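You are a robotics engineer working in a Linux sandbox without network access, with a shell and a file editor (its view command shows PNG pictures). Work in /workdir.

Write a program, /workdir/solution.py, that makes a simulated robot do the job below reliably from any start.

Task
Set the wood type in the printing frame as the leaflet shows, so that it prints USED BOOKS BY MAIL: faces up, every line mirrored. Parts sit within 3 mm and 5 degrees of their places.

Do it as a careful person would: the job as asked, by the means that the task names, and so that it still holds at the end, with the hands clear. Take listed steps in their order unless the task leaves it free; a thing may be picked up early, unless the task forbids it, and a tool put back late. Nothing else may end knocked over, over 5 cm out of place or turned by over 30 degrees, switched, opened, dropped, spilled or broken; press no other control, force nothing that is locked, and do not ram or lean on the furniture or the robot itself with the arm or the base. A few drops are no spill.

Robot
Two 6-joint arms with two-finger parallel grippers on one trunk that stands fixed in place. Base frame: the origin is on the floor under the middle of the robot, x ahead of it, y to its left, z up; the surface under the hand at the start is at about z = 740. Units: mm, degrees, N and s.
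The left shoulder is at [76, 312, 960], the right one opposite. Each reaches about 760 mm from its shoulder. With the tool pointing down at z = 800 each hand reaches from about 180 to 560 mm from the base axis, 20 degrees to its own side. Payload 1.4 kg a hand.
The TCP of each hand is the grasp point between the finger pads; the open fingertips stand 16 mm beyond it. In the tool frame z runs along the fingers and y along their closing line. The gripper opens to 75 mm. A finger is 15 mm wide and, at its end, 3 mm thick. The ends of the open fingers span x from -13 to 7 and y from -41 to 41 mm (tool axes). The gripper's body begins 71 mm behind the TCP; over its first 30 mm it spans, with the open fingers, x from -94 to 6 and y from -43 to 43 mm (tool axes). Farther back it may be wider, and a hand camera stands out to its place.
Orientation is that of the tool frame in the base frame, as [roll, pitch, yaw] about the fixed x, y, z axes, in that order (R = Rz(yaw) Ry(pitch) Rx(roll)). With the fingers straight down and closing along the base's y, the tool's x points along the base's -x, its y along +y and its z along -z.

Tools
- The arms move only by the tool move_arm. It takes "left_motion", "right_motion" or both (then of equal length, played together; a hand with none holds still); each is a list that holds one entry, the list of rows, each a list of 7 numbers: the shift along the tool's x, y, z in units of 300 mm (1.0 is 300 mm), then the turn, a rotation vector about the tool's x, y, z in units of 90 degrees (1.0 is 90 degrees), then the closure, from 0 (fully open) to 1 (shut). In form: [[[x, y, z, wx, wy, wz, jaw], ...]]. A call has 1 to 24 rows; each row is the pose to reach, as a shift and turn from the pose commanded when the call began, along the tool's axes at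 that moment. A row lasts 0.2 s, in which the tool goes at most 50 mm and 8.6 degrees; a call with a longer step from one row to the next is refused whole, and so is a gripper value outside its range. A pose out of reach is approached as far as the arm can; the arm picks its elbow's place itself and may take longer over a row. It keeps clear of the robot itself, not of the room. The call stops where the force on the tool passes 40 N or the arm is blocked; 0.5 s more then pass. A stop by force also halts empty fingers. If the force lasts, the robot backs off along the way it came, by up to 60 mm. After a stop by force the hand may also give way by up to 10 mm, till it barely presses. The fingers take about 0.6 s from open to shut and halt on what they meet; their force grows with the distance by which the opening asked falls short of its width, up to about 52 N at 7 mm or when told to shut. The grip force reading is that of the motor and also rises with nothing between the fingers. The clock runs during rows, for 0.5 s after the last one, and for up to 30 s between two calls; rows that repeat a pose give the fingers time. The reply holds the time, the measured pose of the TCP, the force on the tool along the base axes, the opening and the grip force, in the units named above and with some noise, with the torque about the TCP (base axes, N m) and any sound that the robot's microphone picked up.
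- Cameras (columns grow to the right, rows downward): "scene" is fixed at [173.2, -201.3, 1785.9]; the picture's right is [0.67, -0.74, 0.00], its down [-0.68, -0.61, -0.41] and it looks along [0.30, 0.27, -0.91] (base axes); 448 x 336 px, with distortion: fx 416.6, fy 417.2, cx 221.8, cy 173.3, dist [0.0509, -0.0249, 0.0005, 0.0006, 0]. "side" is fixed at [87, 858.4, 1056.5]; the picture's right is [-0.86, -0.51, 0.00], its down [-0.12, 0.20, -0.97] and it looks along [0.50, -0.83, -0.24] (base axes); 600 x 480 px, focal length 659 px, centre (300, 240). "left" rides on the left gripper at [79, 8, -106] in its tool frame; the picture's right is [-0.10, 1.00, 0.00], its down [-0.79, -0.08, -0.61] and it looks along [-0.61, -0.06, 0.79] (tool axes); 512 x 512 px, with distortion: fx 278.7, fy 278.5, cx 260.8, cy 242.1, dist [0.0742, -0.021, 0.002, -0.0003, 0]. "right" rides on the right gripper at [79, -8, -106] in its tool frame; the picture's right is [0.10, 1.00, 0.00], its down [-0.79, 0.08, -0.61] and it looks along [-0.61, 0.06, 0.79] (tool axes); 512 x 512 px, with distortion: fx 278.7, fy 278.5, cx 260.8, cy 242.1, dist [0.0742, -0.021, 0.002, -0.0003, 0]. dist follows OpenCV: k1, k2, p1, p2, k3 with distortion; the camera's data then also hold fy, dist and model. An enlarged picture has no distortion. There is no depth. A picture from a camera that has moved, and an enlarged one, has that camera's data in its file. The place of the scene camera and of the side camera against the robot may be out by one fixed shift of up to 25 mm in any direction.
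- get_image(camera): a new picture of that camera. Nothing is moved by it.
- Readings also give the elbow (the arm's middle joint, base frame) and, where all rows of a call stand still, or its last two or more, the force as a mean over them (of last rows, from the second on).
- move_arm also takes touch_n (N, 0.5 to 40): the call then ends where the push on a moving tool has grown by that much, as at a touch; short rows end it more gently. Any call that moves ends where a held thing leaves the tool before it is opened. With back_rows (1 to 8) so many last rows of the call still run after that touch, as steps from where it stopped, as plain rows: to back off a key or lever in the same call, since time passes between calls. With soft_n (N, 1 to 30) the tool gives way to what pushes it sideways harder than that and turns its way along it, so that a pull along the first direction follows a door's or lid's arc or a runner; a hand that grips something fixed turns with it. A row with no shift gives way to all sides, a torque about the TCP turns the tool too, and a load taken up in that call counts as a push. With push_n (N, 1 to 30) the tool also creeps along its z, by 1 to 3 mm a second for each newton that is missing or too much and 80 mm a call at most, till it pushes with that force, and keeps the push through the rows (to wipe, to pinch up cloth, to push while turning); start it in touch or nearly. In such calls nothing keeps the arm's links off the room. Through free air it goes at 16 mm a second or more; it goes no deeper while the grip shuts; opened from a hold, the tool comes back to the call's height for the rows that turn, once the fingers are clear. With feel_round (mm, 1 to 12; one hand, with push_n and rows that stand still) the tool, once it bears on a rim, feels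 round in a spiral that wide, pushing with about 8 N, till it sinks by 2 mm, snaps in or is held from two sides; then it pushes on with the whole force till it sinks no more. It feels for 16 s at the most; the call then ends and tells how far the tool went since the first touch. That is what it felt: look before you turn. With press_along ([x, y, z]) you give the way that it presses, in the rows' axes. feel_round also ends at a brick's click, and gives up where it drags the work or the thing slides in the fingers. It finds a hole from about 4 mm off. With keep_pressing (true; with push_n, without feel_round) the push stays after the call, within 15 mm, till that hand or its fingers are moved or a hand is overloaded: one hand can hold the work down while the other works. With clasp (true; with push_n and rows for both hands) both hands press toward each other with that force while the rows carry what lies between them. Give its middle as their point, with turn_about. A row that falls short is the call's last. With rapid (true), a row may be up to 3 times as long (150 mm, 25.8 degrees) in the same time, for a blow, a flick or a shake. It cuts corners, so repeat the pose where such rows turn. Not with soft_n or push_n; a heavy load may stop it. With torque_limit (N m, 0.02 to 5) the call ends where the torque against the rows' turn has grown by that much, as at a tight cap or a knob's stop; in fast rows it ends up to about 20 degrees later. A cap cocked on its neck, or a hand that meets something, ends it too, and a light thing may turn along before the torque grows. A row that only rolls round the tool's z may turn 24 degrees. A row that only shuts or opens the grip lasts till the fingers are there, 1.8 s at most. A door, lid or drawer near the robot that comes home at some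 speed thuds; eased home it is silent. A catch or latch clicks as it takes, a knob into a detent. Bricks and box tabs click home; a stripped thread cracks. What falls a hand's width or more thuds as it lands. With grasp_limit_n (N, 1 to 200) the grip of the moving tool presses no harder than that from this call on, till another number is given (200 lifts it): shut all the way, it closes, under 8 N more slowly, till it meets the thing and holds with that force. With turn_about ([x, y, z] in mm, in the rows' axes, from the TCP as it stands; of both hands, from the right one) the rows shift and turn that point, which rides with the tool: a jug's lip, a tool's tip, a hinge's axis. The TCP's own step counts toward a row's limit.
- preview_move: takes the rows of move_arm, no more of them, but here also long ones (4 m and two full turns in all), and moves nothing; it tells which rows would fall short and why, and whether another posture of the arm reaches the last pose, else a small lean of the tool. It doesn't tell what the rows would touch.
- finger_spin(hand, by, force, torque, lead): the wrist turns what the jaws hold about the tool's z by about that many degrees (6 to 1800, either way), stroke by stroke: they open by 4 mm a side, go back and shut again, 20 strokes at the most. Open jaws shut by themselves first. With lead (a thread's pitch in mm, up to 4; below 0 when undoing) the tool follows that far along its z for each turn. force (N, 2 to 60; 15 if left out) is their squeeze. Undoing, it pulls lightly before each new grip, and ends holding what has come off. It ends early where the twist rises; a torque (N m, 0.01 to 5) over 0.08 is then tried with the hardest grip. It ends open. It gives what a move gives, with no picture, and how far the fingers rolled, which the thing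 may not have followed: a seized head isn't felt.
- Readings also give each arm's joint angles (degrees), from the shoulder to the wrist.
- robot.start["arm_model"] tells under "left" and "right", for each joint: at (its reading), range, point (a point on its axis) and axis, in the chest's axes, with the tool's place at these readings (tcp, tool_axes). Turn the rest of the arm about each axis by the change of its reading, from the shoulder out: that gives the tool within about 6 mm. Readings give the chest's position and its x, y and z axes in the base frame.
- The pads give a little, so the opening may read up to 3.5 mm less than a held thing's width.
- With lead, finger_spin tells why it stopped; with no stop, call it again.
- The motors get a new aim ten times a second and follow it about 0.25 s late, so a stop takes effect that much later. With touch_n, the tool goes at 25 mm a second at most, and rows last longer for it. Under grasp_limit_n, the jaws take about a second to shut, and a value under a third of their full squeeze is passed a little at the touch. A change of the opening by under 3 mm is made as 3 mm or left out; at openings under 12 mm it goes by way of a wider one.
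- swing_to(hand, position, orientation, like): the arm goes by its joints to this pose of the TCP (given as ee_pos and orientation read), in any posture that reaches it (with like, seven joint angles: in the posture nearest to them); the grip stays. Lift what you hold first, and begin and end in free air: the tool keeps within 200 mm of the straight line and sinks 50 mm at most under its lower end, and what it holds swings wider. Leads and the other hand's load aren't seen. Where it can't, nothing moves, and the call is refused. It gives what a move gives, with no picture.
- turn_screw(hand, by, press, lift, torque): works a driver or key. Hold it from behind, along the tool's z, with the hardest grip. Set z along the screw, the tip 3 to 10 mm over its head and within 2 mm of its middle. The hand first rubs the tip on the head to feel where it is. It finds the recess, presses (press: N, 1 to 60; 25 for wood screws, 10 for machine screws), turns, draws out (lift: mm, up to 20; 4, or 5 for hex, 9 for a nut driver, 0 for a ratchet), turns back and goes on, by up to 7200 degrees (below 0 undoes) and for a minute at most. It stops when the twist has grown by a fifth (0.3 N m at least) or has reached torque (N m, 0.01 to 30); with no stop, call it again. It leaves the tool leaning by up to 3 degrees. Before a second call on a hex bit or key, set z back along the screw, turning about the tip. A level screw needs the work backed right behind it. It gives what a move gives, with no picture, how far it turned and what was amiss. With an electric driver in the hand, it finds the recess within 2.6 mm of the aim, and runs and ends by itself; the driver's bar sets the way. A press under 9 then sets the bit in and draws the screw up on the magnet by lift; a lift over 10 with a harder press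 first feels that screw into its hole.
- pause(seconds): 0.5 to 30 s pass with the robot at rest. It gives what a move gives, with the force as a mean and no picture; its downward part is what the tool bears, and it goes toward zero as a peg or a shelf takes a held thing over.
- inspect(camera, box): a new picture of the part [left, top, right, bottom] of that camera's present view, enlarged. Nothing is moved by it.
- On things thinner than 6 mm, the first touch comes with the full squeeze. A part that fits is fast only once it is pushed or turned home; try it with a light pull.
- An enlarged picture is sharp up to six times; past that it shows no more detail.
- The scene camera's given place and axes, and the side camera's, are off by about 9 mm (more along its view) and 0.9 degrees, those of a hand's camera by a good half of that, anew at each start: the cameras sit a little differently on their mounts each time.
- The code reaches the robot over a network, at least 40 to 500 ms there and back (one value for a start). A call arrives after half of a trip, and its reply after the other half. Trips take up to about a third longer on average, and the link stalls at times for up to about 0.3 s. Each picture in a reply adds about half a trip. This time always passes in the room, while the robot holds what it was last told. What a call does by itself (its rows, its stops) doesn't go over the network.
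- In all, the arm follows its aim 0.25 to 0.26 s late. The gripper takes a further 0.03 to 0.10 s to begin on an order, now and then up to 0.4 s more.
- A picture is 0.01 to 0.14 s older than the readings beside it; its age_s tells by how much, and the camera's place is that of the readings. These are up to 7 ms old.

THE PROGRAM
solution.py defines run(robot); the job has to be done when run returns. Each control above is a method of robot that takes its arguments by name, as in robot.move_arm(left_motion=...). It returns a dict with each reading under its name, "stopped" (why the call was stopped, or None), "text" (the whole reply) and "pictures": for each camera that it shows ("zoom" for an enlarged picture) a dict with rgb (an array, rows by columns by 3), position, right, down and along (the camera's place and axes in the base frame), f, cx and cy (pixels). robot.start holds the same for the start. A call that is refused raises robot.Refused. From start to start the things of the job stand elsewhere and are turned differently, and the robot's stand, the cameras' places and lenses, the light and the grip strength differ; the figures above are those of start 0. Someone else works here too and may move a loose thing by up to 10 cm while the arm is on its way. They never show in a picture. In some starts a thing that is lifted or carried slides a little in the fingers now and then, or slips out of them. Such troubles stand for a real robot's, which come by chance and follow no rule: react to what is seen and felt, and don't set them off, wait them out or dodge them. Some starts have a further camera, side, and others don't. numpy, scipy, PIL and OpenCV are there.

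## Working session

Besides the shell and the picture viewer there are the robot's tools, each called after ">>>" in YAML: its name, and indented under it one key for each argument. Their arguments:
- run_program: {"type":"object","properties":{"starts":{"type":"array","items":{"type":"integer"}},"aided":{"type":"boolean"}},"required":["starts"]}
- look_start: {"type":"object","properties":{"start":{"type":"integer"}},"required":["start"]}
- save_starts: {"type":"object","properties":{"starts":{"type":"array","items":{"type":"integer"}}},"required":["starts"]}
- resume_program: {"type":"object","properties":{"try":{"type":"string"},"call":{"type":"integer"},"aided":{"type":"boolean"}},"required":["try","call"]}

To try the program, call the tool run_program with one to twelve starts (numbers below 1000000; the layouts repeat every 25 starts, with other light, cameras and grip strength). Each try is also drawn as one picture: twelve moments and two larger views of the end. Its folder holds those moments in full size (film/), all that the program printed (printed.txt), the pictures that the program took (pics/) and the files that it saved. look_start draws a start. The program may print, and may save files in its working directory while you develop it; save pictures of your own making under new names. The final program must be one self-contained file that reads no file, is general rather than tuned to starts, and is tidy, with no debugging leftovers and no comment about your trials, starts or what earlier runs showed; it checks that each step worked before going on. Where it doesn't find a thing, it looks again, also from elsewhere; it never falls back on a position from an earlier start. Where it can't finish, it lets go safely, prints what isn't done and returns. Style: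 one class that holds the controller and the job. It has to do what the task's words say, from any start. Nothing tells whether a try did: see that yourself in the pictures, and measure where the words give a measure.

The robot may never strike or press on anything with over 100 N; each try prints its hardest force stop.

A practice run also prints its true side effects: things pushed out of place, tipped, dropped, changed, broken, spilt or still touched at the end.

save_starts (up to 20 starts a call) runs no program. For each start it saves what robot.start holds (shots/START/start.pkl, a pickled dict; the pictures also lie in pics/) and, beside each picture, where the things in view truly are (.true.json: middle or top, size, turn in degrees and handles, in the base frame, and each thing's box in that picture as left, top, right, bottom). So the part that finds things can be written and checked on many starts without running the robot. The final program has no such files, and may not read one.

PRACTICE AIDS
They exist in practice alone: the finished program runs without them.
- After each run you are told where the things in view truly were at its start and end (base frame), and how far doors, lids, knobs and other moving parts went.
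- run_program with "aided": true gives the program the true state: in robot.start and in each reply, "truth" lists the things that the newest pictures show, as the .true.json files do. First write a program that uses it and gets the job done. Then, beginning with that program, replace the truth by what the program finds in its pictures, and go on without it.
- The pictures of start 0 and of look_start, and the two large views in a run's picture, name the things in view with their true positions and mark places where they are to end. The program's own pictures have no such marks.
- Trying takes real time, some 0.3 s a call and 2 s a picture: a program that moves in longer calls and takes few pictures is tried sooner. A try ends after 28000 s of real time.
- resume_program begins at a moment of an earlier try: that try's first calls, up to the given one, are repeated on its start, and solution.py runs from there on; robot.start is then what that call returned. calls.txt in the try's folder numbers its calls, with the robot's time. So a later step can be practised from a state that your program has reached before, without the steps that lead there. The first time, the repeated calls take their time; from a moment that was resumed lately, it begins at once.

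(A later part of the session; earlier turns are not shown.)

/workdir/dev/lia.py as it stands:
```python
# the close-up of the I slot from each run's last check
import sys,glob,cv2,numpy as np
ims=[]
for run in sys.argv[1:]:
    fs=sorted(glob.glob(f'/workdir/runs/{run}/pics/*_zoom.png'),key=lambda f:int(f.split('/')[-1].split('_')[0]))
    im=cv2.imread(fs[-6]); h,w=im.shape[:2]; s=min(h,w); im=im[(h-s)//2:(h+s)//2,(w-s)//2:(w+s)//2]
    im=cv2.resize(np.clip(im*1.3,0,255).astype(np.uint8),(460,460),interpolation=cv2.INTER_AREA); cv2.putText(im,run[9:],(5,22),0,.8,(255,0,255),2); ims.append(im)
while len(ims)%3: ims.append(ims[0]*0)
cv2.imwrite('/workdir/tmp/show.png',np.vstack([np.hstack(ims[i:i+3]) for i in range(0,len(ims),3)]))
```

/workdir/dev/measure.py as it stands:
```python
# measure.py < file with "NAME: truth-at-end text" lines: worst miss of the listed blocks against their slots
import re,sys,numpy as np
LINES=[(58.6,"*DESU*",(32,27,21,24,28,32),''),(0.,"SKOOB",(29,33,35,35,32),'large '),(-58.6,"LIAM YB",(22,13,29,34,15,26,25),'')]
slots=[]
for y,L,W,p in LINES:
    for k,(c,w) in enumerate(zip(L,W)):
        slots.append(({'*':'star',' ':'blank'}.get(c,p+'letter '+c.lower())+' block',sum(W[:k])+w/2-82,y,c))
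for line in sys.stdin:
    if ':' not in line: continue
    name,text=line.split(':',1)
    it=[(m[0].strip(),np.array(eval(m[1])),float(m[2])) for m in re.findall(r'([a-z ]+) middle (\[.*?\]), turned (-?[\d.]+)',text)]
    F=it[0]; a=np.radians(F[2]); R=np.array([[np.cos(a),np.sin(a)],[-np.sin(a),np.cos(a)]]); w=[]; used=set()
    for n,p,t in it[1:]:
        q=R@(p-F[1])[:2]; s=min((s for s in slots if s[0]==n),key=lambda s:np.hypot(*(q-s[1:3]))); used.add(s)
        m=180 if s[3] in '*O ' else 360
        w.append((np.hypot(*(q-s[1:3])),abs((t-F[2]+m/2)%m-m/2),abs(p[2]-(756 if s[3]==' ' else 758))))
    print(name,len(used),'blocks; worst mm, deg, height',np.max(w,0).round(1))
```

>>> run_program:
  starts: [302,304,306,308,309,311]
  aided: false

```text
start 302: the program ran to its end; ended at 1554 s after 764 calls; force stops 0; side effects: none; picture: runs/066_start302/film.png
truly, at the start (base frame, mm): printing frame middle [501.0, -35.0, 749.0], turned 131.0 degrees; star block middle [635.0, 270.0, 756.0], turned -89.0 degrees; letter u block middle [555.0, 270.0, 756.0], turned -91.0 degrees; letter s block middle [475.0, 198.0, 756.0], turned -90.0 degrees; letter e block middle [555.0, 342.0, 756.0], turned -88.0 degrees; letter d block middle [475.0, -310.0, 756.0], turned -89.0 degrees; star block middle [635.0, -238.0, 756.0], turned -89.0 degrees; large letter b block middle [475.0, 342.0, 756.0], turned -87.0 degrees; large letter o block middle [555.0, -238.0, 756.0], turned -94.0 degrees; large letter o block middle [555.0, 198.0, 756.0], turned -95.0 degrees; large letter k block middle [475.0, -382.0, 756.0], turned -86.0 degrees; large letter s block middle [635.0, 342.0, 756.0], turned -89.0 degrees; letter b block middle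 [475.0, 270.0, 756.0], turned -87.0 degrees; letter y block middle [475.0, -238.0, 756.0], turned -92.0 degrees; blank block middle [531.0, -327.0, 754.0], turned -54.0 degrees; letter m block middle [635.0, 198.0, 756.0], turned -93.0 degrees
truly, at the end (base frame, mm): printing frame middle [490.0, -37.0, 749.0], turned 131.0 degrees; star block middle [401.0, -25.0, 758.0], turned -49.0 degrees; letter u block middle [421.0, -48.0, 758.0], turned 131.0 degrees; letter s block middle [438.0, -68.0, 758.0], turned 131.0 degrees; letter e block middle [453.0, -85.0, 758.0], turned 131.0 degrees; letter d block middle [468.0, -103.0, 758.0], turned 131.0 degrees; star block middle [488.0, -125.0, 758.0], turned -49.0 degrees; large letter b block middle [446.0, 13.0, 758.0], turned 131.0 degrees; large letter o block middle [492.0, -39.0, 758.0], turned -49.0 degrees; large letter o block middle [468.0, -13.0, 758.0], turned -49.0 degrees; large letter k block middle [514.0, -65.0, 758.0], turned 131.0 degrees; large letter s block middle [534.0, -89.0, 758.0], turned 131.0 degrees; letter b block middle [488.0, 54.0, 758.0], turned 131.0 degrees; letter y block middle [504.0, 35.0, 758.0], turned 131.0 degrees; blank block middle [518.0, 20.0, 756.0], turned -49.0 degrees; letter m block middle [534.0, 1.0, 758.0], turned 131.0 degrees
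The type is set, and the frame stands 10 mm from where it stood.

start 304: the program ran to its end; ended at 1662 s after 872 calls; force stops 0; side effects: none; picture: runs/066_start304/film.png
truly, at the start (base frame, mm): printing frame middle [544.0, -45.0, 749.0], turned 174.0 degrees; star block middle [635.0, 270.0, 756.0], turned -89.0 degrees; letter u block middle [555.0, 270.0, 756.0], turned -91.0 degrees; letter s block middle [475.0, 198.0, 756.0], turned -90.0 degrees; letter e block middle [555.0, 342.0, 756.0], turned -88.0 degrees; letter d block middle [475.0, -310.0, 756.0], turned -89.0 degrees; star block middle [635.0, -238.0, 756.0], turned -89.0 degrees; large letter b block middle [475.0, 342.0, 756.0], turned -87.0 degrees; large letter o block middle [555.0, -238.0, 756.0], turned -94.0 degrees; large letter o block middle [555.0, 198.0, 756.0], turned -95.0 degrees; large letter k block middle [475.0, -382.0, 756.0], turned -86.0 degrees; large letter s block middle [635.0, 342.0, 756.0], turned -89.0 degrees; letter b block middle [475.0, 270.0, 756.0], turned -87.0 degrees; letter y block middle [475.0, -238.0, 756.0], turned -92.0 degrees; blank block middle [526.0, -300.0, 754.0], turned 40.0 degrees; letter m block middle [635.0, 198.0, 756.0], turned -93.0 degrees
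truly, at the end (base frame, mm): printing frame middle [538.0, -43.0, 749.0], turned 176.0 degrees; star block middle [467.0, -96.0, 758.0], turned -4.0 degrees; letter u block middle [496.0, -98.0, 758.0], turned 176.0 degrees; letter s block middle [522.0, -100.0, 758.0], turned 176.0 degrees; letter e block middle [545.0, -102.0, 758.0], turned 176.0 degrees; letter d block middle [569.0, -104.0, 758.0], turned 176.0 degrees; star block middle [598.0, -107.0, 758.0], turned -4.0 degrees; large letter b block middle [471.0, -38.0, 758.0], turned 176.0 degrees; large letter o block middle [540.0, -43.0, 758.0], turned -4.0 degrees; large letter o block middle [504.0, -41.0, 758.0], turned -4.0 degrees; large letter k block middle [575.0, -46.0, 758.0], turned 176.0 degrees; large letter s block middle [605.0, -48.0, 758.0], turned 176.0 degrees; letter b block middle [472.0, 21.0, 758.0], turned 176.0 degrees; letter y block middle [497.0, 19.0, 758.0], turned 176.0 degrees; blank block middle [518.0, 17.0, 756.0], turned -4.0 degrees; letter m block middle [542.0, 15.0, 758.0], turned 176.0 degrees
Taking stock again: the large O block sits too deep between the fingers.
The type is set, and the frame stands 4 mm from where it stood.

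start 306: the program ran to its end; ended at 1519 s after 840 calls; force stops 0; side effects: none; picture: runs/066_start306/film.png
truly, at the start (base frame, mm): printing frame middle [515.0, 26.0, 749.0], turned -59.0 degrees; star block middle [635.0, 320.0, 756.0], turned -89.0 degrees; letter u block middle [555.0, 320.0, 756.0], turned -91.0 degrees; letter s block middle [475.0, 248.0, 756.0], turned -90.0 degrees; letter e block middle [555.0, 392.0, 756.0], turned -88.0 degrees; letter d block middle [475.0, -260.0, 756.0], turned -89.0 degrees; star block middle [635.0, -188.0, 756.0], turned -89.0 degrees; large letter b block middle [475.0, 392.0, 756.0], turned -87.0 degrees; large letter o block middle [555.0, -188.0, 756.0], turned -94.0 degrees; large letter o block middle [555.0, 248.0, 756.0], turned -95.0 degrees; large letter k block middle [475.0, -332.0, 756.0], turned -86.0 degrees; large letter s block middle [635.0, 392.0, 756.0], turned -89.0 degrees; letter b block middle [475.0, 320.0, 756.0], turned -87.0 degrees; letter y block middle [475.0, -188.0, 756.0], turned -92.0 degrees; blank block middle [533.0, -268.0, 754.0], turned 103.0 degrees; letter m block middle [635.0, 248.0, 756.0], turned -93.0 degrees
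truly, at the end (base frame, mm): printing frame middle [509.0, 30.0, 749.0], turned -61.0 degrees; star block middle [527.0, 117.0, 758.0], turned -61.0 degrees; letter u block middle [577.0, 28.0, 758.0], turned -61.0 degrees; letter s block middle [564.0, 51.0, 758.0], turned -61.0 degrees; letter e block middle [553.0, 70.0, 758.0], turned -61.0 degrees; letter d block middle [541.0, 91.0, 758.0], turned -61.0 degrees; star block middle [591.0, 2.0, 758.0], turned -61.0 degrees; large letter b block middle [540.0, -27.0, 758.0], turned -61.0 degrees; large letter o block middle [507.0, 33.0, 758.0], turned -61.0 degrees; large letter o block middle [524.0, 2.0, 758.0], turned -61.0 degrees; large letter k block middle [490.0, 63.0, 758.0], turned -61.0 degrees; large letter s block middle [475.0, 90.0, 758.0], turned -61.0 degrees; letter b block middle [492.0, -60.0, 758.0], turned -61.0 degrees; letter y block middle [479.0, -38.0, 758.0], turned -61.0 degrees; blank block middle [469.0, -20.0, 756.0], turned 119.0 degrees; letter m block middle [457.0, 2.0, 758.0], turned -61.0 degrees
Taking stock again: the large O block is no longer where it lay.
The type is set, and the frame stands 8 mm from where it stood.

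start 308: the program ran to its end; ended at 1689 s after 844 calls; force stops 0; side effects: none; picture: runs/066_start308/film.png
truly, at the start (base frame, mm): printing frame middle [501.0, -14.0, 749.0], turned 71.0 degrees; star block middle [635.0, 270.0, 756.0], turned -89.0 degrees; letter u block middle [527.0, 252.0, 756.0], turned 84.0 degrees; letter s block middle [475.0, 198.0, 756.0], turned -90.0 degrees; letter e block middle [555.0, 342.0, 756.0], turned -88.0 degrees; letter d block middle [475.0, -310.0, 756.0], turned -89.0 degrees; star block middle [635.0, -238.0, 756.0], turned -89.0 degrees; large letter b block middle [475.0, 342.0, 756.0], turned -87.0 degrees; large letter o block middle [555.0, -238.0, 756.0], turned -94.0 degrees; large letter o block middle [555.0, 198.0, 756.0], turned -95.0 degrees; large letter k block middle [475.0, -382.0, 756.0], turned -86.0 degrees; large letter s block middle [635.0, 342.0, 756.0], turned -89.0 degrees; letter b block middle [475.0, 270.0, 756.0], turned -87.0 degrees; letter y block middle [475.0, -238.0, 756.0], turned -92.0 degrees; blank block middle [574.0, -325.0, 754.0], turned 149.0 degrees; letter m block middle [635.0, 198.0, 756.0], turned -93.0 degrees
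truly, at the end (base frame, mm): printing frame middle [500.0, -15.0, 749.0], turned 71.0 degrees; star block middle [423.0, -59.0, 758.0], turned -108.0 degrees; letter u block middle [455.0, 38.0, 758.0], turned 72.0 degrees; letter s block middle [447.0, 13.0, 758.0], turned 72.0 degrees; letter e block middle [440.0, -8.0, 758.0], turned 72.0 degrees; letter d block middle [432.0, -31.0, 758.0], turned 72.0 degrees; star block middle [465.0, 67.0, 758.0], turned -109.0 degrees; large letter b block middle [520.0, 47.0, 758.0], turned 71.0 degrees; large letter o block middle [498.0, -18.0, 758.0], turned -109.0 degrees; large letter o block middle [509.0, 15.0, 758.0], turned -109.0 degrees; large letter k block middle [487.0, -51.0, 758.0], turned 71.0 degrees; large letter s block middle [477.0, -80.0, 758.0], turned 71.0 degrees; letter b block middle [577.0, 31.0, 758.0], turned 71.0 degrees; letter y block middle [569.0, 7.0, 758.0], turned 71.0 degrees; blank block middle [562.0, -12.0, 756.0], turned 71.0 degrees; letter m block middle [554.0, -36.0, 758.0], turned 71.0 degrees
The type is set, and the frame stands 4 mm from where it stood.

start 309: the program ran to its end; ended at 1672 s after 865 calls; force stops 0; side effects: none; picture: runs/066_start309/film.png
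truly, at the start (base frame, mm): printing frame middle [566.0, 0.0, 749.0], turned -12.0 degrees; star block middle [635.0, 320.0, 756.0], turned -89.0 degrees; letter u block middle [555.0, 320.0, 756.0], turned -91.0 degrees; letter s block middle [475.0, 248.0, 756.0], turned -90.0 degrees; letter e block middle [555.0, 392.0, 756.0], turned -88.0 degrees; letter d block middle [475.0, -260.0, 756.0], turned -89.0 degrees; star block middle [635.0, -188.0, 756.0], turned -89.0 degrees; large letter b block middle [475.0, 392.0, 756.0], turned -87.0 degrees; large letter o block middle [555.0, -188.0, 756.0], turned -94.0 degrees; large letter o block middle [555.0, 248.0, 756.0], turned -95.0 degrees; large letter k block middle [475.0, -332.0, 756.0], turned -86.0 degrees; large letter s block middle [635.0, 392.0, 756.0], turned -89.0 degrees; letter b block middle [475.0, 320.0, 756.0], turned -87.0 degrees; letter y block middle [475.0, -188.0, 756.0], turned -92.0 degrees; blank block middle [574.0, -255.0, 754.0], turned 9.0 degrees; letter m block middle [635.0, 248.0, 756.0], turned -93.0 degrees
truly, at the end (base frame, mm): printing frame middle [555.0, -6.0, 749.0], turned -14.0 degrees; star block middle [504.0, 67.0, 758.0], turned -14.0 degrees; letter u block middle [603.0, 43.0, 758.0], turned -14.0 degrees; letter s block middle [578.0, 49.0, 758.0], turned -14.0 degrees; letter e block middle [556.0, 54.0, 758.0], turned -14.0 degrees; letter d block middle [532.0, 60.0, 758.0], turned -14.0 degrees; star block middle [632.0, 36.0, 758.0], turned -14.0 degrees; large letter b block middle [619.0, -21.0, 758.0], turned -14.0 degrees; large letter o block middle [587.0, -13.0, 758.0], turned -14.0 degrees; large letter o block middle [553.0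, -5.0, 758.0], turned -14.0 degrees; large letter k block middle [520.0, 3.0, 758.0], turned -14.0 degrees; large letter s block middle [489.0, 11.0, 758.0], turned -13.0 degrees; letter b block middle [607.0, -79.0, 758.0], turned -14.0 degrees; letter y block middle [583.0, -73.0, 758.0], turned -14.0 degrees; blank block middle [563.0, -68.0, 756.0], turned -14.0 degrees; letter m block middle [539.0, -62.0, 758.0], turned -14.0 degrees
Taking stock again: the S block is no longer where it lay.
The type is set, and the frame stands 13 mm from where it stood.

start 311: the program ran to its end; ended at 1530 s after 789 calls; force stops 0; side effects: none; picture: runs/066_start311/film.png
truly, at the start (base frame, mm): printing frame middle [550.0, 23.0, 749.0], turned 31.0 degrees; star block middle [635.0, 320.0, 756.0], turned -89.0 degrees; letter u block middle [555.0, 320.0, 756.0], turned -91.0 degrees; letter s block middle [475.0, 248.0, 756.0], turned -90.0 degrees; letter e block middle [555.0, 392.0, 756.0], turned -88.0 degrees; letter d block middle [459.0, -261.0, 756.0], turned -92.0 degrees; star block middle [623.0, -199.0, 756.0], turned -92.0 degrees; large letter b block middle [475.0, 392.0, 756.0], turned -87.0 degrees; large letter o block middle [544.0, -194.0, 756.0], turned -98.0 degrees; large letter o block middle [555.0, 248.0, 756.0], turned -95.0 degrees; large letter k block middle [455.0, -333.0, 756.0], turned -90.0 degrees; large letter s block middle [635.0, 392.0, 756.0], turned -89.0 degrees; letter b block middle [475.0, 320.0, 756.0], turned -87.0 degrees; letter y block middle [464.0, -189.0, 756.0], turned -95.0 degrees; blank block middle [580.0, -259.0, 754.0], turned 173.0 degrees; letter m block middle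 [635.0, 248.0, 756.0], turned -93.0 degrees
truly, at the end (base frame, mm): printing frame middle [542.0, 20.0, 749.0], turned 30.0 degrees; star block middle [454.0, 38.0, 758.0], turned -150.0 degrees; letter u block middle [543.0, 89.0, 758.0], turned 30.0 degrees; letter s block middle [520.0, 76.0, 758.0], turned 30.0 degrees; letter e block middle [501.0, 65.0, 758.0], turned 30.0 degrees; letter d block middle [480.0, 53.0, 758.0], turned 30.0 degrees; star block middle [569.0, 104.0, 758.0], turned -150.0 degrees; large letter b block middle [599.0, 54.0, 758.0], turned 30.0 degrees; large letter o block middle [570.0, 37.0, 758.0], turned -150.0 degrees; large letter o block middle [540.0, 19.0, 758.0], turned -150.0 degrees; large letter k block middle [509.0, 2.0, 758.0], turned 30.0 degrees; large letter s block middle [482.0, -13.0, 758.0], turned 30.0 degrees; letter b block middle [630.0, 4.0, 758.0], turned 30.0 degrees; letter y block middle [608.0, -9.0, 758.0], turned 30.0 degrees; blank block middle [590.0, -19.0, 756.0], turned -150.0 degrees; letter m block middle [569.0, -31.0, 758.0], turned 30.0 degrees
Taking stock again: something is under the right hand.
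The type is set, and the frame stands 8 mm from where it stood.
```

```bash
cd /workdir && cat > tmp/t066.txt <<'EOF'
302: printing frame middle [490.0, -37.0, 749.0], turned 131.0 degrees; star block middle [401.0, -25.0, 758.0], turned -49.0 degrees; letter u block middle [421.0, -48.0, 758.0], turned 131.0 degrees; letter s block middle [438.0, -68.0, 758.0], turned 131.0 degrees; letter e block middle [453.0, -85.0, 758.0], turned 131.0 degrees; letter d block middle [468.0, -103.0, 758.0], turned 131.0 degrees; star block middle [488.0, -125.0, 758.0], turned -49.0 degrees; large letter b block middle [446.0, 13.0, 758.0], turned 131.0 degrees; large letter o block middle [492.0, -39.0, 758.0], turned -49.0 degrees; large letter o block middle [468.0, -13.0, 758.0], turned -49.0 degrees; large letter k block middle [514.0, -65.0, 758.0], turned 131.0 degrees; large letter s block middle [534.0, -89.0, 758.0], turned 131.0 degrees; letter b block middle [488.0, 54.0, 758.0], turned 131.0 degrees; letter y block middle [504.0, 35.0, 758.0], turned 131.0 degrees; blank block middle [518.0, 20.0, 756.0], turned -49.0 degrees; letter m block middle [534.0, 1.0, 758.0], turned 131.0 degrees
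304: printing frame middle [538.0, -43.0, 749.0], turned 176.0 degrees; star block middle [467.0, -96.0, 758.0], turned -4.0 degrees; letter u block middle [496.0, -98.0, 758.0], turned 176.0 degrees; letter s block middle [522.0, -100.0, 758.0], turned 176.0 degrees; letter e block middle [545.0, -102.0, 758.0], turned 176.0 degrees; letter d block middle [569.0, -104.0, 758.0], turned 176.0 degrees; star block middle [598.0, -107.0, 758.0], turned -4.0 degrees; large letter b block middle [471.0, -38.0, 758.0], turned 176.0 degrees; large letter o block middle [540.0, -43.0, 758.0], turned -4.0 degrees; large letter o block middle [504.0, -41.0, 758.0], turned -4.0 degrees; large letter k block middle [575.0, -46.0, 758.0], turned 176.0 degrees; large letter s block middle [605.0, -48.0, 758.0], turned 176.0 degrees; letter b block middle [472.0, 21.0, 758.0], turned 176.0 degrees; letter y block middle [497.0, 19.0, 758.0], turned 176.0 degrees; blank block middle [518.0, 17.0, 756.0], turned -4.0 degrees; letter m block middle [542.0, 15.0, 758.0], turned 176.0 degrees
306: printing frame middle [509.0, 30.0, 749.0], turned -61.0 degrees; star block middle [527.0, 117.0, 758.0], turned -61.0 degrees; letter u block middle [577.0, 28.0, 758.0], turned -61.0 degrees; letter s block middle [564.0, 51.0, 758.0], turned -61.0 degrees; letter e block middle [553.0, 70.0, 758.0], turned -61.0 degrees; letter d block middle [541.0, 91.0, 758.0], turned -61.0 degrees; star block middle [591.0, 2.0, 758.0], turned -61.0 degrees; large letter b block middle [540.0, -27.0, 758.0], turned -61.0 degrees; large letter o block middle [507.0, 33.0, 758.0], turned -61.0 degrees; large letter o block middle [524.0, 2.0, 758.0], turned -61.0 degrees; large letter k block middle [490.0,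 63.0, 758.0], turned -61.0 degrees; large letter s block middle [475.0, 90.0, 758.0], turned -61.0 degrees; letter b block middle [492.0, -60.0, 758.0], turned -61.0 degrees; letter y block middle [479.0, -38.0, 758.0], turned -61.0 degrees; blank block middle [469.0, -20.0, 756.0], turned 119.0 degrees; letter m block middle [457.0, 2.0, 758.0], turned -61.0 degrees
308: printing frame middle [500.0, -15.0, 749.0], turned 71.0 degrees; star block middle [423.0, -59.0, 758.0], turned -108.0 degrees; letter u block middle [455.0, 38.0, 758.0], turned 72.0 degrees; letter s block middle [447.0, 13.0, 758.0], turned 72.0 degrees; letter e block middle [440.0, -8.0, 758.0], turned 72.0 degrees; letter d block middle [432.0, -31.0, 758.0], turned 72.0 degrees; star block middle [465.0, 67.0, 758.0], turned -109.0 degrees; large letter b block middle [520.0, 47.0, 758.0], turned 71.0 degrees; large letter o block middle [498.0, -18.0, 758.0], turned -109.0 degrees; large letter o block middle [509.0, 15.0, 758.0], turned -109.0 degrees; large letter k block middle [487.0, -51.0, 758.0], turned 71.0 degrees; large letter s block middle [477.0, -80.0, 758.0], turned 71.0 degrees; letter b block middle [577.0, 31.0, 758.0], turned 71.0 degrees; letter y block middle [569.0, 7.0, 758.0], turned 71.0 degrees; blank block middle [562.0, -12.0, 756.0], turned 71.0 degrees; letter m block middle [554.0, -36.0, 758.0], turned 71.0 degrees
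309: printing frame middle [555.0, -6.0, 749.0], turned -14.0 degrees; star block middle [504.0, 67.0, 758.0], turned -14.0 degrees; letter u block middle [603.0, 43.0, 758.0], turned -14.0 degrees; letter s block middle [578.0, 49.0, 758.0], turned -14.0 degrees; letter e block middle [556.0, 54.0, 758.0], turned -14.0 degrees; letter d block middle [532.0, 60.0, 758.0], turned -14.0 degrees; star block middle [632.0, 36.0, 758.0], turned -14.0 degrees; large letter b block middle [619.0, -21.0, 758.0], turned -14.0 degrees; large letter o block middle [587.0, -13.0, 758.0], turned -14.0 degrees; large letter o block middle [553.0, -5.0, 758.0], turned -14.0 degrees; large letter k block middle [520.0, 3.0, 758.0], turned -14.0 degrees; large letter s block middle [489.0, 11.0, 758.0], turned -13.0 degrees; letter b block middle [607.0, -79.0, 758.0], turned -14.0 degrees; letter y block middle [583.0, -73.0, 758.0], turned -14.0 degrees; blank block middle [563.0, -68.0, 756.0], turned -14.0 degrees; letter m block middle [539.0, -62.0, 758.0], turned -14.0 degrees
311: printing frame middle [542.0, 20.0, 749.0], turned 30.0 degrees; star block middle [454.0, 38.0, 758.0], turned -150.0 degrees; letter u block middle [543.0, 89.0, 758.0], turned 30.0 degrees; letter s block middle [520.0, 76.0, 758.0], turned 30.0 degrees; letter e block middle [501.0, 65.0, 758.0], turned 30.0 degrees; letter d block middle [480.0, 53.0, 758.0], turned 30.0 degrees; star block middle [569.0, 104.0, 758.0], turned -150.0 degrees; large letter b block middle [599.0, 54.0, 758.0], turned 30.0 degrees; large letter o block middle [570.0, 37.0, 758.0], turned -150.0 degrees; large letter o block middle [540.0, 19.0, 758.0], turned -150.0 degrees; large letter k block middle [509.0, 2.0, 758.0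], turned 30.0 degrees; large letter s block middle [482.0, -13.0, 758.0], turned 30.0 degrees; letter b block middle [630.0, 4.0, 758.0], turned 30.0 degrees; letter y block middle [608.0, -9.0, 758.0], turned 30.0 degrees; blank block middle [590.0, -19.0, 756.0], turned -150.0 degrees; letter m block middle [569.0, -31.0, 758.0], turned 30.0 degrees
EOF
python3 dev/measure.py < tmp/t066.txt; python3 dev/lia.py 066_start302 066_start304 066_start306 066_start308 066_start309 066_start311
```

```text
302 15 blocks; worst mm, deg, height [1.7 0.  0. ]
304 15 blocks; worst mm, deg, height [2.2 0.  0. ]
306 15 blocks; worst mm, deg, height [1.8 0.  0. ]
308 15 blocks; worst mm, deg, height [1.9 1.  0. ]
309 15 blocks; worst mm, deg, height [1.8 1.  0. ]
311 15 blocks; worst mm, deg, height [1.7 0.  0. ]
```

View /workdir/tmp/show.png

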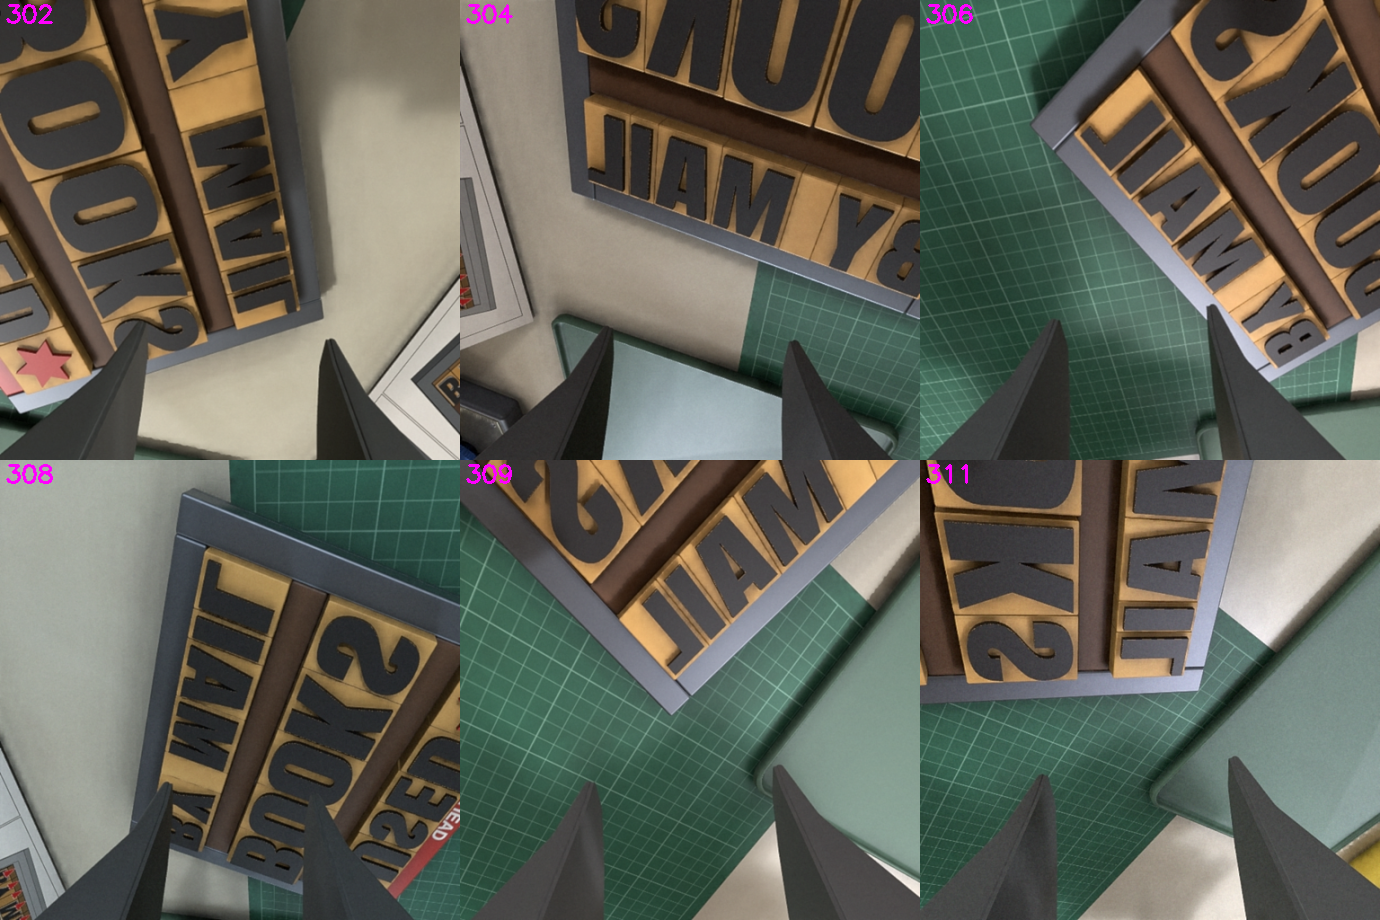

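>>> run_program:
  starts: [313,315,316,318,320,322,323]
  aided: false

```text
start 313: the program ran to its end; ended at 1876 s after 943 calls; force stops 0; side effects: none; picture: runs/067_start313/film.png
truly, at the start (base frame, mm): printing frame middle [512.0, -71.0, 749.0], turned -15.0 degrees; star block middle [635.0, 220.0, 756.0], turned -89.0 degrees; letter u block middle [531.0, 217.0, 756.0], turned -82.0 degrees; letter s block middle [475.0, 148.0, 756.0], turned -90.0 degrees; letter e block middle [555.0, 292.0, 756.0], turned -88.0 degrees; letter d block middle [475.0, -360.0, 756.0], turned -89.0 degrees; star block middle [635.0, -288.0, 756.0], turned -89.0 degrees; large letter b block middle [475.0, 292.0, 756.0], turned -87.0 degrees; large letter o block middle [555.0, -288.0, 756.0], turned -94.0 degrees; large letter o block middle [555.0, 148.0, 756.0], turned -95.0 degrees; large letter k block middle [475.0, -432.0, 756.0], turned -86.0 degrees; large letter s block middle [635.0, 292.0, 756.0], turned -89.0 degrees; letter b block middle [475.0, 220.0, 756.0], turned -87.0 degrees; letter y block middle [475.0, -288.0, 756.0], turned -92.0 degrees; blank block middle [534.0, -369.0, 754.0], turned -146.0 degrees; letter m block middle [635.0, 148.0, 756.0], turned -93.0 degrees
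truly, at the end (base frame, mm): printing frame middle [507.0, -70.0, 749.0], turned -14.0 degrees; star block middle [585.0, -29.0, 758.0], turned -14.0 degrees; letter u block middle [556.0, -22.0, 758.0], turned -14.0 degrees; letter s block middle [531.0, -16.0, 758.0], turned -14.0 degrees; letter e block middle [509.0, -10.0, 758.0], turned -14.0 degrees; letter d block middle [485.0, -4.0, 758.0], turned -14.0 degrees; star block middle [457.0, 3.0, 758.0], turned -14.0 degrees; large letter b block middle [572.0, -86.0, 758.0], turned -14.0 degrees; large letter o block middle [504.0, -70.0, 758.0], turned -14.0 degrees; large letter o block middle [539.0, -78.0, 758.0], turned -14.0 degrees; large letter k block middle [471.0, -61.0, 758.0], turned -14.0 degrees; large letter s block middle [441.0, -54.0, 758.0], turned -14.0 degrees; letter b block middle [560.0, -144.0, 758.0], turned -14.0 degrees; letter y block middle [535.0, -137.0, 758.0], turned -14.0 degrees; blank block middle [515.0, -132.0, 756.0], turned 166.0 degrees; letter m block middle [492.0, -126.0, 758.0], turned -14.0 degrees
Taking stock again: the right arm stopped: stopped in row 4 (right hand): the held thing left the tool; the commanded pose is now the measured one.
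The type is set, and the frame stands 3 mm from where it stood.

start 315: the program ran to its end; ended at 1567 s after 763 calls; force stops 0; side effects: none; picture: runs/067_start315/film.png
truly, at the start (base frame, mm): printing frame middle [531.0, -19.0, 749.0], turned 110.0 degrees; star block middle [635.0, 270.0, 756.0], turned -89.0 degrees; letter u block middle [555.0, 270.0, 756.0], turned -91.0 degrees; letter s block middle [475.0, 198.0, 756.0], turned -90.0 degrees; letter e block middle [555.0, 342.0, 756.0], turned -88.0 degrees; letter d block middle [475.0, -310.0, 756.0], turned -89.0 degrees; star block middle [635.0, -238.0, 756.0], turned -89.0 degrees; large letter b block middle [475.0, 342.0, 756.0], turned -87.0 degrees; large letter o block middle [555.0, -238.0, 756.0], turned -94.0 degrees; large letter o block middle [555.0, 198.0, 756.0], turned -95.0 degrees; large letter k block middle [475.0, -382.0, 756.0], turned -86.0 degrees; large letter s block middle [635.0, 342.0, 756.0], turned -89.0 degrees; letter b block middle [475.0, 270.0, 756.0], turned -87.0 degrees; letter y block middle [475.0, -238.0, 756.0], turned -92.0 degrees; blank block middle [555.0, -310.0, 754.0], turned -89.0 degrees; letter m block middle [635.0, 198.0, 756.0], turned -93.0 degrees
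truly, at the end (base frame, mm): printing frame middle [519.0, -22.0, 749.0], turned 110.0 degrees; star block middle [441.0, 20.0, 758.0], turned -70.0 degrees; letter u block middle [451.0, -8.0, 758.0], turned 110.0 degrees; letter s block middle [460.0, -33.0, 758.0], turned 110.0 degrees; letter e block middle [468.0, -54.0, 758.0], turned 110.0 degrees; letter d block middle [476.0, -76.0, 758.0], turned 110.0 degrees; star block middle [487.0, -104.0, 758.0], turned -70.0 degrees; large letter b block middle [496.0, 40.0, 758.0], turned 111.0 degrees; large letter o block middle [521.0, -24.0, 758.0], turned -70.0 degrees; large letter o block middle [508.0, 8.0, 758.0], turned -69.0 degrees; large letter k block middle [533.0, -57.0, 758.0], turned 110.0 degrees; large letter s block middle [544.0, -86.0, 758.0], turned 110.0 degrees; letter b block middle [549.0, 64.0, 758.0], turned 110.0 degrees; letter y block middle [558.0, 40.0, 758.0], turned 110.0 degrees; blank block middle [566.0, 21.0, 756.0], turned -70.0 degrees; letter m block middle [574.0, -2.0, 758.0], turned 110.0 degrees
The type is set, and the frame stands 12 mm from where it stood.

start 316: the program ran to its end; ended at 1454 s after 779 calls; force stops 0; side effects: none; picture: runs/067_start316/film.png
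truly, at the start (base frame, mm): printing frame middle [500.0, -42.0, 749.0], turned -61.0 degrees; star block middle [635.0, 270.0, 756.0], turned -89.0 degrees; letter u block middle [583.0, 259.0, 756.0], turned 31.0 degrees; letter s block middle [475.0, 198.0, 756.0], turned -90.0 degrees; letter e block middle [555.0, 342.0, 756.0], turned -88.0 degrees; letter d block middle [475.0, -310.0, 756.0], turned -89.0 degrees; star block middle [635.0, -238.0, 756.0], turned -89.0 degrees; large letter b block middle [475.0, 342.0, 756.0], turned -87.0 degrees; large letter o block middle [555.0, -238.0, 756.0], turned -94.0 degrees; large letter o block middle [555.0, 198.0, 756.0], turned -95.0 degrees; large letter k block middle [475.0, -382.0, 756.0], turned -86.0 degrees; large letter s block middle [635.0, 342.0, 756.0], turned -89.0 degrees; letter b block middle [475.0, 270.0, 756.0], turned -87.0 degrees; letter y block middle [475.0, -238.0, 756.0], turned -92.0 degrees; blank block middle [555.0, -310.0, 754.0], turned -89.0 degrees; letter m block middle [635.0, 198.0, 756.0], turned -93.0 degrees
truly, at the end (base frame, mm): printing frame middle [486.0, -43.0, 749.0], turned -59.0 degrees; star block middle [501.0, 44.0, 758.0], turned -59.0 degrees; letter u block middle [554.0, -43.0, 758.0], turned -59.0 degrees; letter s block middle [541.0, -21.0, 758.0], turned -59.0 degrees; letter e block middle [529.0, -1.0, 758.0], turned -59.0 degrees; letter d block middle [516.0, 19.0, 758.0], turned -59.0 degrees; star block middle [570.0, -69.0, 758.0], turned -59.0 degrees; large letter b block middle [521.0, -100.0, 758.0], turned -59.0 degrees; large letter o block middle [484.0, -41.0, 758.0], turned -59.0 degrees; large letter o block middle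 [503.0, -71.0, 758.0], turned -59.0 degrees; large letter k block middle [466.0, -12.0, 758.0], turned -59.0 degrees; large letter s block middle [450.0, 15.0, 758.0], turned -59.0 degrees; letter b block middle [471.0, -133.0, 758.0], turned -59.0 degrees; letter y block middle [458.0, -111.0, 758.0], turned -59.0 degrees; blank block middle [447.0, -93.0, 756.0], turned -59.0 degrees; letter m block middle [434.0, -72.0, 758.0], turned -59.0 degrees
The type is set, and the frame stands 15 mm from where it stood.

start 318: the program ran to its end; ended at 1722 s after 904 calls; force stops 0; side effects: none; picture: runs/067_start318/film.png
truly, at the start (base frame, mm): printing frame middle [506.0, -63.0, 749.0], turned 13.0 degrees; star block middle [627.0, 227.0, 756.0], turned -86.0 degrees; letter u block middle [547.0, 223.0, 756.0], turned -88.0 degrees; letter s block middle [471.0, 148.0, 756.0], turned -88.0 degrees; letter e block middle [544.0, 295.0, 756.0], turned -85.0 degrees; letter d block middle [475.0, -360.0, 756.0], turned -89.0 degrees; star block middle [635.0, -288.0, 756.0], turned -89.0 degrees; large letter b block middle [464.0, 291.0, 756.0], turned -84.0 degrees; large letter o block middle [555.0, -288.0, 756.0], turned -94.0 degrees; large letter o block middle [551.0, 151.0, 756.0], turned -92.0 degrees; large letter k block middle [475.0, -432.0, 756.0], turned -86.0 degrees; large letter s block middle [624.0, 299.0, 756.0], turned -86.0 degrees; letter b block middle [468.0, 220.0, 756.0], turned -85.0 degrees; letter y block middle [475.0, -288.0, 756.0], turned -92.0 degrees; blank block middle [532.0, -359.0, 754.0], turned 23.0 degrees; letter m block middle [631.0, 155.0, 756.0], turned -90.0 degrees
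truly, at the end (base frame, mm): printing frame middle [500.0, -58.0, 749.0], turned 14.0 degrees; star block middle [421.0, -18.0, 758.0], turned -166.0 degrees; letter u block middle [520.0, 7.0, 758.0], turned 14.0 degrees; letter s block middle [495.0, 1.0, 758.0], turned 14.0 degrees; letter e block middle [473.0, -5.0, 758.0], turned 14.0 degrees; letter d block middle [450.0, -10.0, 758.0], turned 14.0 degrees; star block middle [549.0, 15.0, 758.0], turned -166.0 degrees; large letter b block middle [565.0, -42.0, 758.0], turned 14.0 degrees; large letter o block middle [497.0, -59.0, 758.0], turned -166.0 degrees; large letter o block middle [532.0, -51.0, 758.0], turned -167.0 degrees; large letter k block middle [464.0, -67.0, 758.0], turned 14.0 degrees; large letter s block middle [434.0, -74.0, 758.0], turned 14.0 degrees; letter b block middle [581.0, -99.0, 758.0], turned 14.0 degrees; letter y block middle [556.0, -105.0, 758.0], turned 14.0 degrees; blank block middle [536.0, -109.0, 756.0], turned 14.0 degrees; letter m block middle [512.0, -115.0, 758.0], turned 14.0 degrees
Taking stock again: the left arm stopped: stopped in row 4 (left hand): the held thing left the tool; the commanded pose is now the measured one.
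Taking stock again: the left arm stopped: stopped in row 5 (left hand): the held thing left the tool; the commanded pose is now the measured one.
The type is set, and the frame stands 5 mm from where it stood.

start 320: the program ran to its end; ended at 1757 s after 882 calls; force stops 0; side effects: none; picture: runs/067_start320/film.png
truly, at the start (base frame, mm): printing frame middle [553.0, -50.0, 749.0], turned 30.0 degrees; star block middle [626.0, 224.0, 756.0], turned -88.0 degrees; letter u block middle [543.0, 200.0, 756.0], turned -180.0 degrees; letter s block middle [468.0, 149.0, 756.0], turned -89.0 degrees; letter e block middle [545.0, 294.0, 756.0], turned -86.0 degrees; letter d block middle [475.0, -360.0, 756.0], turned -89.0 degrees; star block middle [635.0, -288.0, 756.0], turned -89.0 degrees; large letter b block middle [465.0, 292.0, 756.0], turned -85.0 degrees; large letter o block middle [555.0, -288.0, 756.0], turned -94.0 degrees; large letter o block middle [548.0, 150.0, 756.0], turned -93.0 degrees; large letter k block middle [475.0, -432.0, 756.0], turned -86.0 degrees; large letter s block middle [625.0, 296.0, 756.0], turned -88.0 degrees; letter b block middle [466.0, 220.0, 756.0], turned -86.0 degrees; letter y block middle [475.0, -288.0, 756.0], turned -92.0 degrees; blank block middle [518.0, -360.0, 754.0], turned 171.0 degrees; letter m block middle [628.0, 152.0, 756.0], turned -92.0 degrees
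truly, at the end (base frame, mm): printing frame middle [496.0, -33.0, 749.0], turned 32.0 degrees; star block middle [520.0, 52.0, 758.0], turned -148.0 degrees; letter u block middle [495.0, 36.0, 758.0], turned 32.0 degrees; letter s block middle [473.0, 22.0, 758.0], turned 32.0 degrees; letter e block middle [454.0, 10.0, 758.0], turned 32.0 degrees; letter d block middle [433.0, -2.0, 758.0], turned 32.0 degrees; star block middle [408.0, -18.0, 758.0], turned -148.0 degrees; large letter b block middle [553.0, 2.0, 758.0], turned 32.0 degrees; large letter o block middle [524.0, -16.0, 758.0], turned -149.0 degrees; large letter o block middle [493.0, -34.0, 758.0], turned -148.0 degrees; large letter k block middle [464.0, -52.0, 758.0], turned 32.0 degrees; large letter s block middle [437.0, -68.0, 758.0], turned 32.0 degrees; letter b block middle [585.0, -47.0, 758.0], turned 32.0 degrees; letter y block middle [563.0, -60.0, 758.0], turned 32.0 degrees; blank block middle [546.0, -71.0, 756.0], turned -148.0 degrees; letter m block middle [525.0, -84.0, 758.0], turned 32.0 degrees
Taking stock again: the frame is no longer where it stood.
Taking stock again: the right arm stopped: stopped in row 2 (right hand): the arm was blocked; the commanded pose is now the measured one.
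The type is set, and the frame stands 4 mm from where it stood.

start 322: the program ran to its end; ended at 1678 s after 794 calls; force stops 0; side effects: none; picture: runs/067_start322/film.png
truly, at the start (base frame, mm): printing frame middle [537.0, -45.0, 749.0], turned -75.0 degrees; star block middle [635.0, 270.0, 756.0], turned -89.0 degrees; letter u block middle [526.0, 283.0, 756.0], turned -93.0 degrees; letter s block middle [475.0, 198.0, 756.0], turned -90.0 degrees; letter e block middle [555.0, 342.0, 756.0], turned -88.0 degrees; letter d block middle [475.0, -310.0, 756.0], turned -89.0 degrees; star block middle [635.0, -238.0, 756.0], turned -89.0 degrees; large letter b block middle [475.0, 342.0, 756.0], turned -87.0 degrees; large letter o block middle [555.0, -238.0, 756.0], turned -94.0 degrees; large letter o block middle [555.0, 198.0, 756.0], turned -95.0 degrees; large letter k block middle [475.0, -382.0, 756.0], turned -86.0 degrees; large letter s block middle [635.0, 342.0, 756.0], turned -89.0 degrees; letter b block middle [475.0, 270.0, 756.0], turned -87.0 degrees; letter y block middle [475.0, -238.0, 756.0], turned -92.0 degrees; blank block middle [555.0, -310.0, 754.0], turned -89.0 degrees; letter m block middle [635.0, 198.0, 756.0], turned -93.0 degrees
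truly, at the end (base frame, mm): printing frame middle [546.0, -37.0, 749.0], turned -74.0 degrees; star block middle [584.0, 43.0, 758.0], turned -74.0 degrees; letter u block middle [612.0, -55.0, 758.0], turned -74.0 degrees; letter s block middle [605.0, -30.0, 758.0], turned -74.0 degrees; letter e block middle [599.0, -8.0, 758.0], turned -74.0 degrees; letter d block middle [592.0, 15.0, 758.0], turned -74.0 degrees; star block middle [621.0, -84.0, 758.0], turned -74.0 degrees; large letter b block middle [564.0, -100.0, 758.0], turned -74.0 degrees; large letter o block middle [545.0, -34.0, 758.0], turned -74.0 degrees; large letter o block middle [555.0, -68.0, 758.0], turned -74.0 degrees; large letter k block middle [535.0, -2.0, 758.0], turned -74.0 degrees; large letter s block middle [527.0, 28.0, 758.0], turned -74.0 degrees; letter b block middle [509.0, -121.0, 758.0], turned -74.0 degrees; letter y block middle [502.0, -97.0, 758.0], turned -74.0 degrees; blank block middle [497.0, -77.0, 756.0], turned -74.0 degrees; letter m block middle [490.0, -53.0, 758.0], turned -74.0 degrees
Taking stock again: the star block is no longer where it lay.
The type is set, and the frame stands 13 mm from where it stood.

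start 323: the program ran to its end; ended at 1783 s after 829 calls; force stops 0; side effects: none; picture: runs/067_start323/film.png
truly, at the start (base frame, mm): printing frame middle [524.0, 39.0, 749.0], turned -11.0 degrees; star block middle [632.0, 370.0, 756.0], turned -88.0 degrees; letter u block middle [578.0, 380.0, 756.0], turned 31.0 degrees; letter s block middle [473.0, 296.0, 756.0], turned -90.0 degrees; letter e block middle [551.0, 441.0, 756.0], turned -87.0 degrees; letter d block middle [475.0, -210.0, 756.0], turned -89.0 degrees; star block middle [635.0, -138.0, 756.0], turned -89.0 degrees; large letter b block middle [471.0, 440.0, 756.0], turned -86.0 degrees; large letter o block middle [555.0, -138.0, 756.0], turned -94.0 degrees; large letter o block middle [553.0, 297.0, 756.0], turned -94.0 degrees; large letter k block middle [475.0, -282.0, 756.0], turned -86.0 degrees; large letter s block middle [631.0, 442.0, 756.0], turned -88.0 degrees; letter b block middle [472.0, 368.0, 756.0], turned -86.0 degrees; letter y block middle [475.0, -138.0, 756.0], turned -92.0 degrees; blank block middle [555.0, -210.0, 754.0], turned -89.0 degrees; letter m block middle [633.0, 299.0, 756.0], turned -92.0 degrees
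truly, at the end (base frame, mm): printing frame middle [514.0, 35.0, 749.0], turned -12.0 degrees; star block middle [461.0, 106.0, 758.0], turned -12.0 degrees; letter u block middle [561.0, 85.0, 758.0], turned -12.0 degrees; letter s block middle [535.0, 91.0, 758.0], turned -12.0 degrees; letter e block middle [513.0, 95.0, 758.0], turned -12.0 degrees; letter d block middle [490.0, 100.0, 758.0], turned -12.0 degrees; star block middle [590.0, 79.0, 758.0], turned -12.0 degrees; large letter b block middle [579.0, 22.0, 758.0], turned -12.0 degrees; large letter o block middle [546.0, 29.0, 758.0], turned -12.0 degrees; large letter o block middle [511.0, 36.0, 758.0], turned -12.0 degrees; large letter k block middle [478.0, 43.0, 758.0], turned -12.0 degrees; large letter s block middle [447.0, 49.0, 758.0], turned -12.0 degrees; letter b block middle [569.0, -37.0, 758.0], turned -12.0 degrees; letter y block middle [544.0, -31.0, 758.0], turned -12.0 degrees; blank block middle [524.0, -27.0, 756.0], turned -12.0 degrees; letter m block middle [500.0, -21.0, 758.0], turned -12.0 degrees
Taking stock again: the large B block is no longer where it lay.
The type is set, and the frame stands 12 mm from where it stood.
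```

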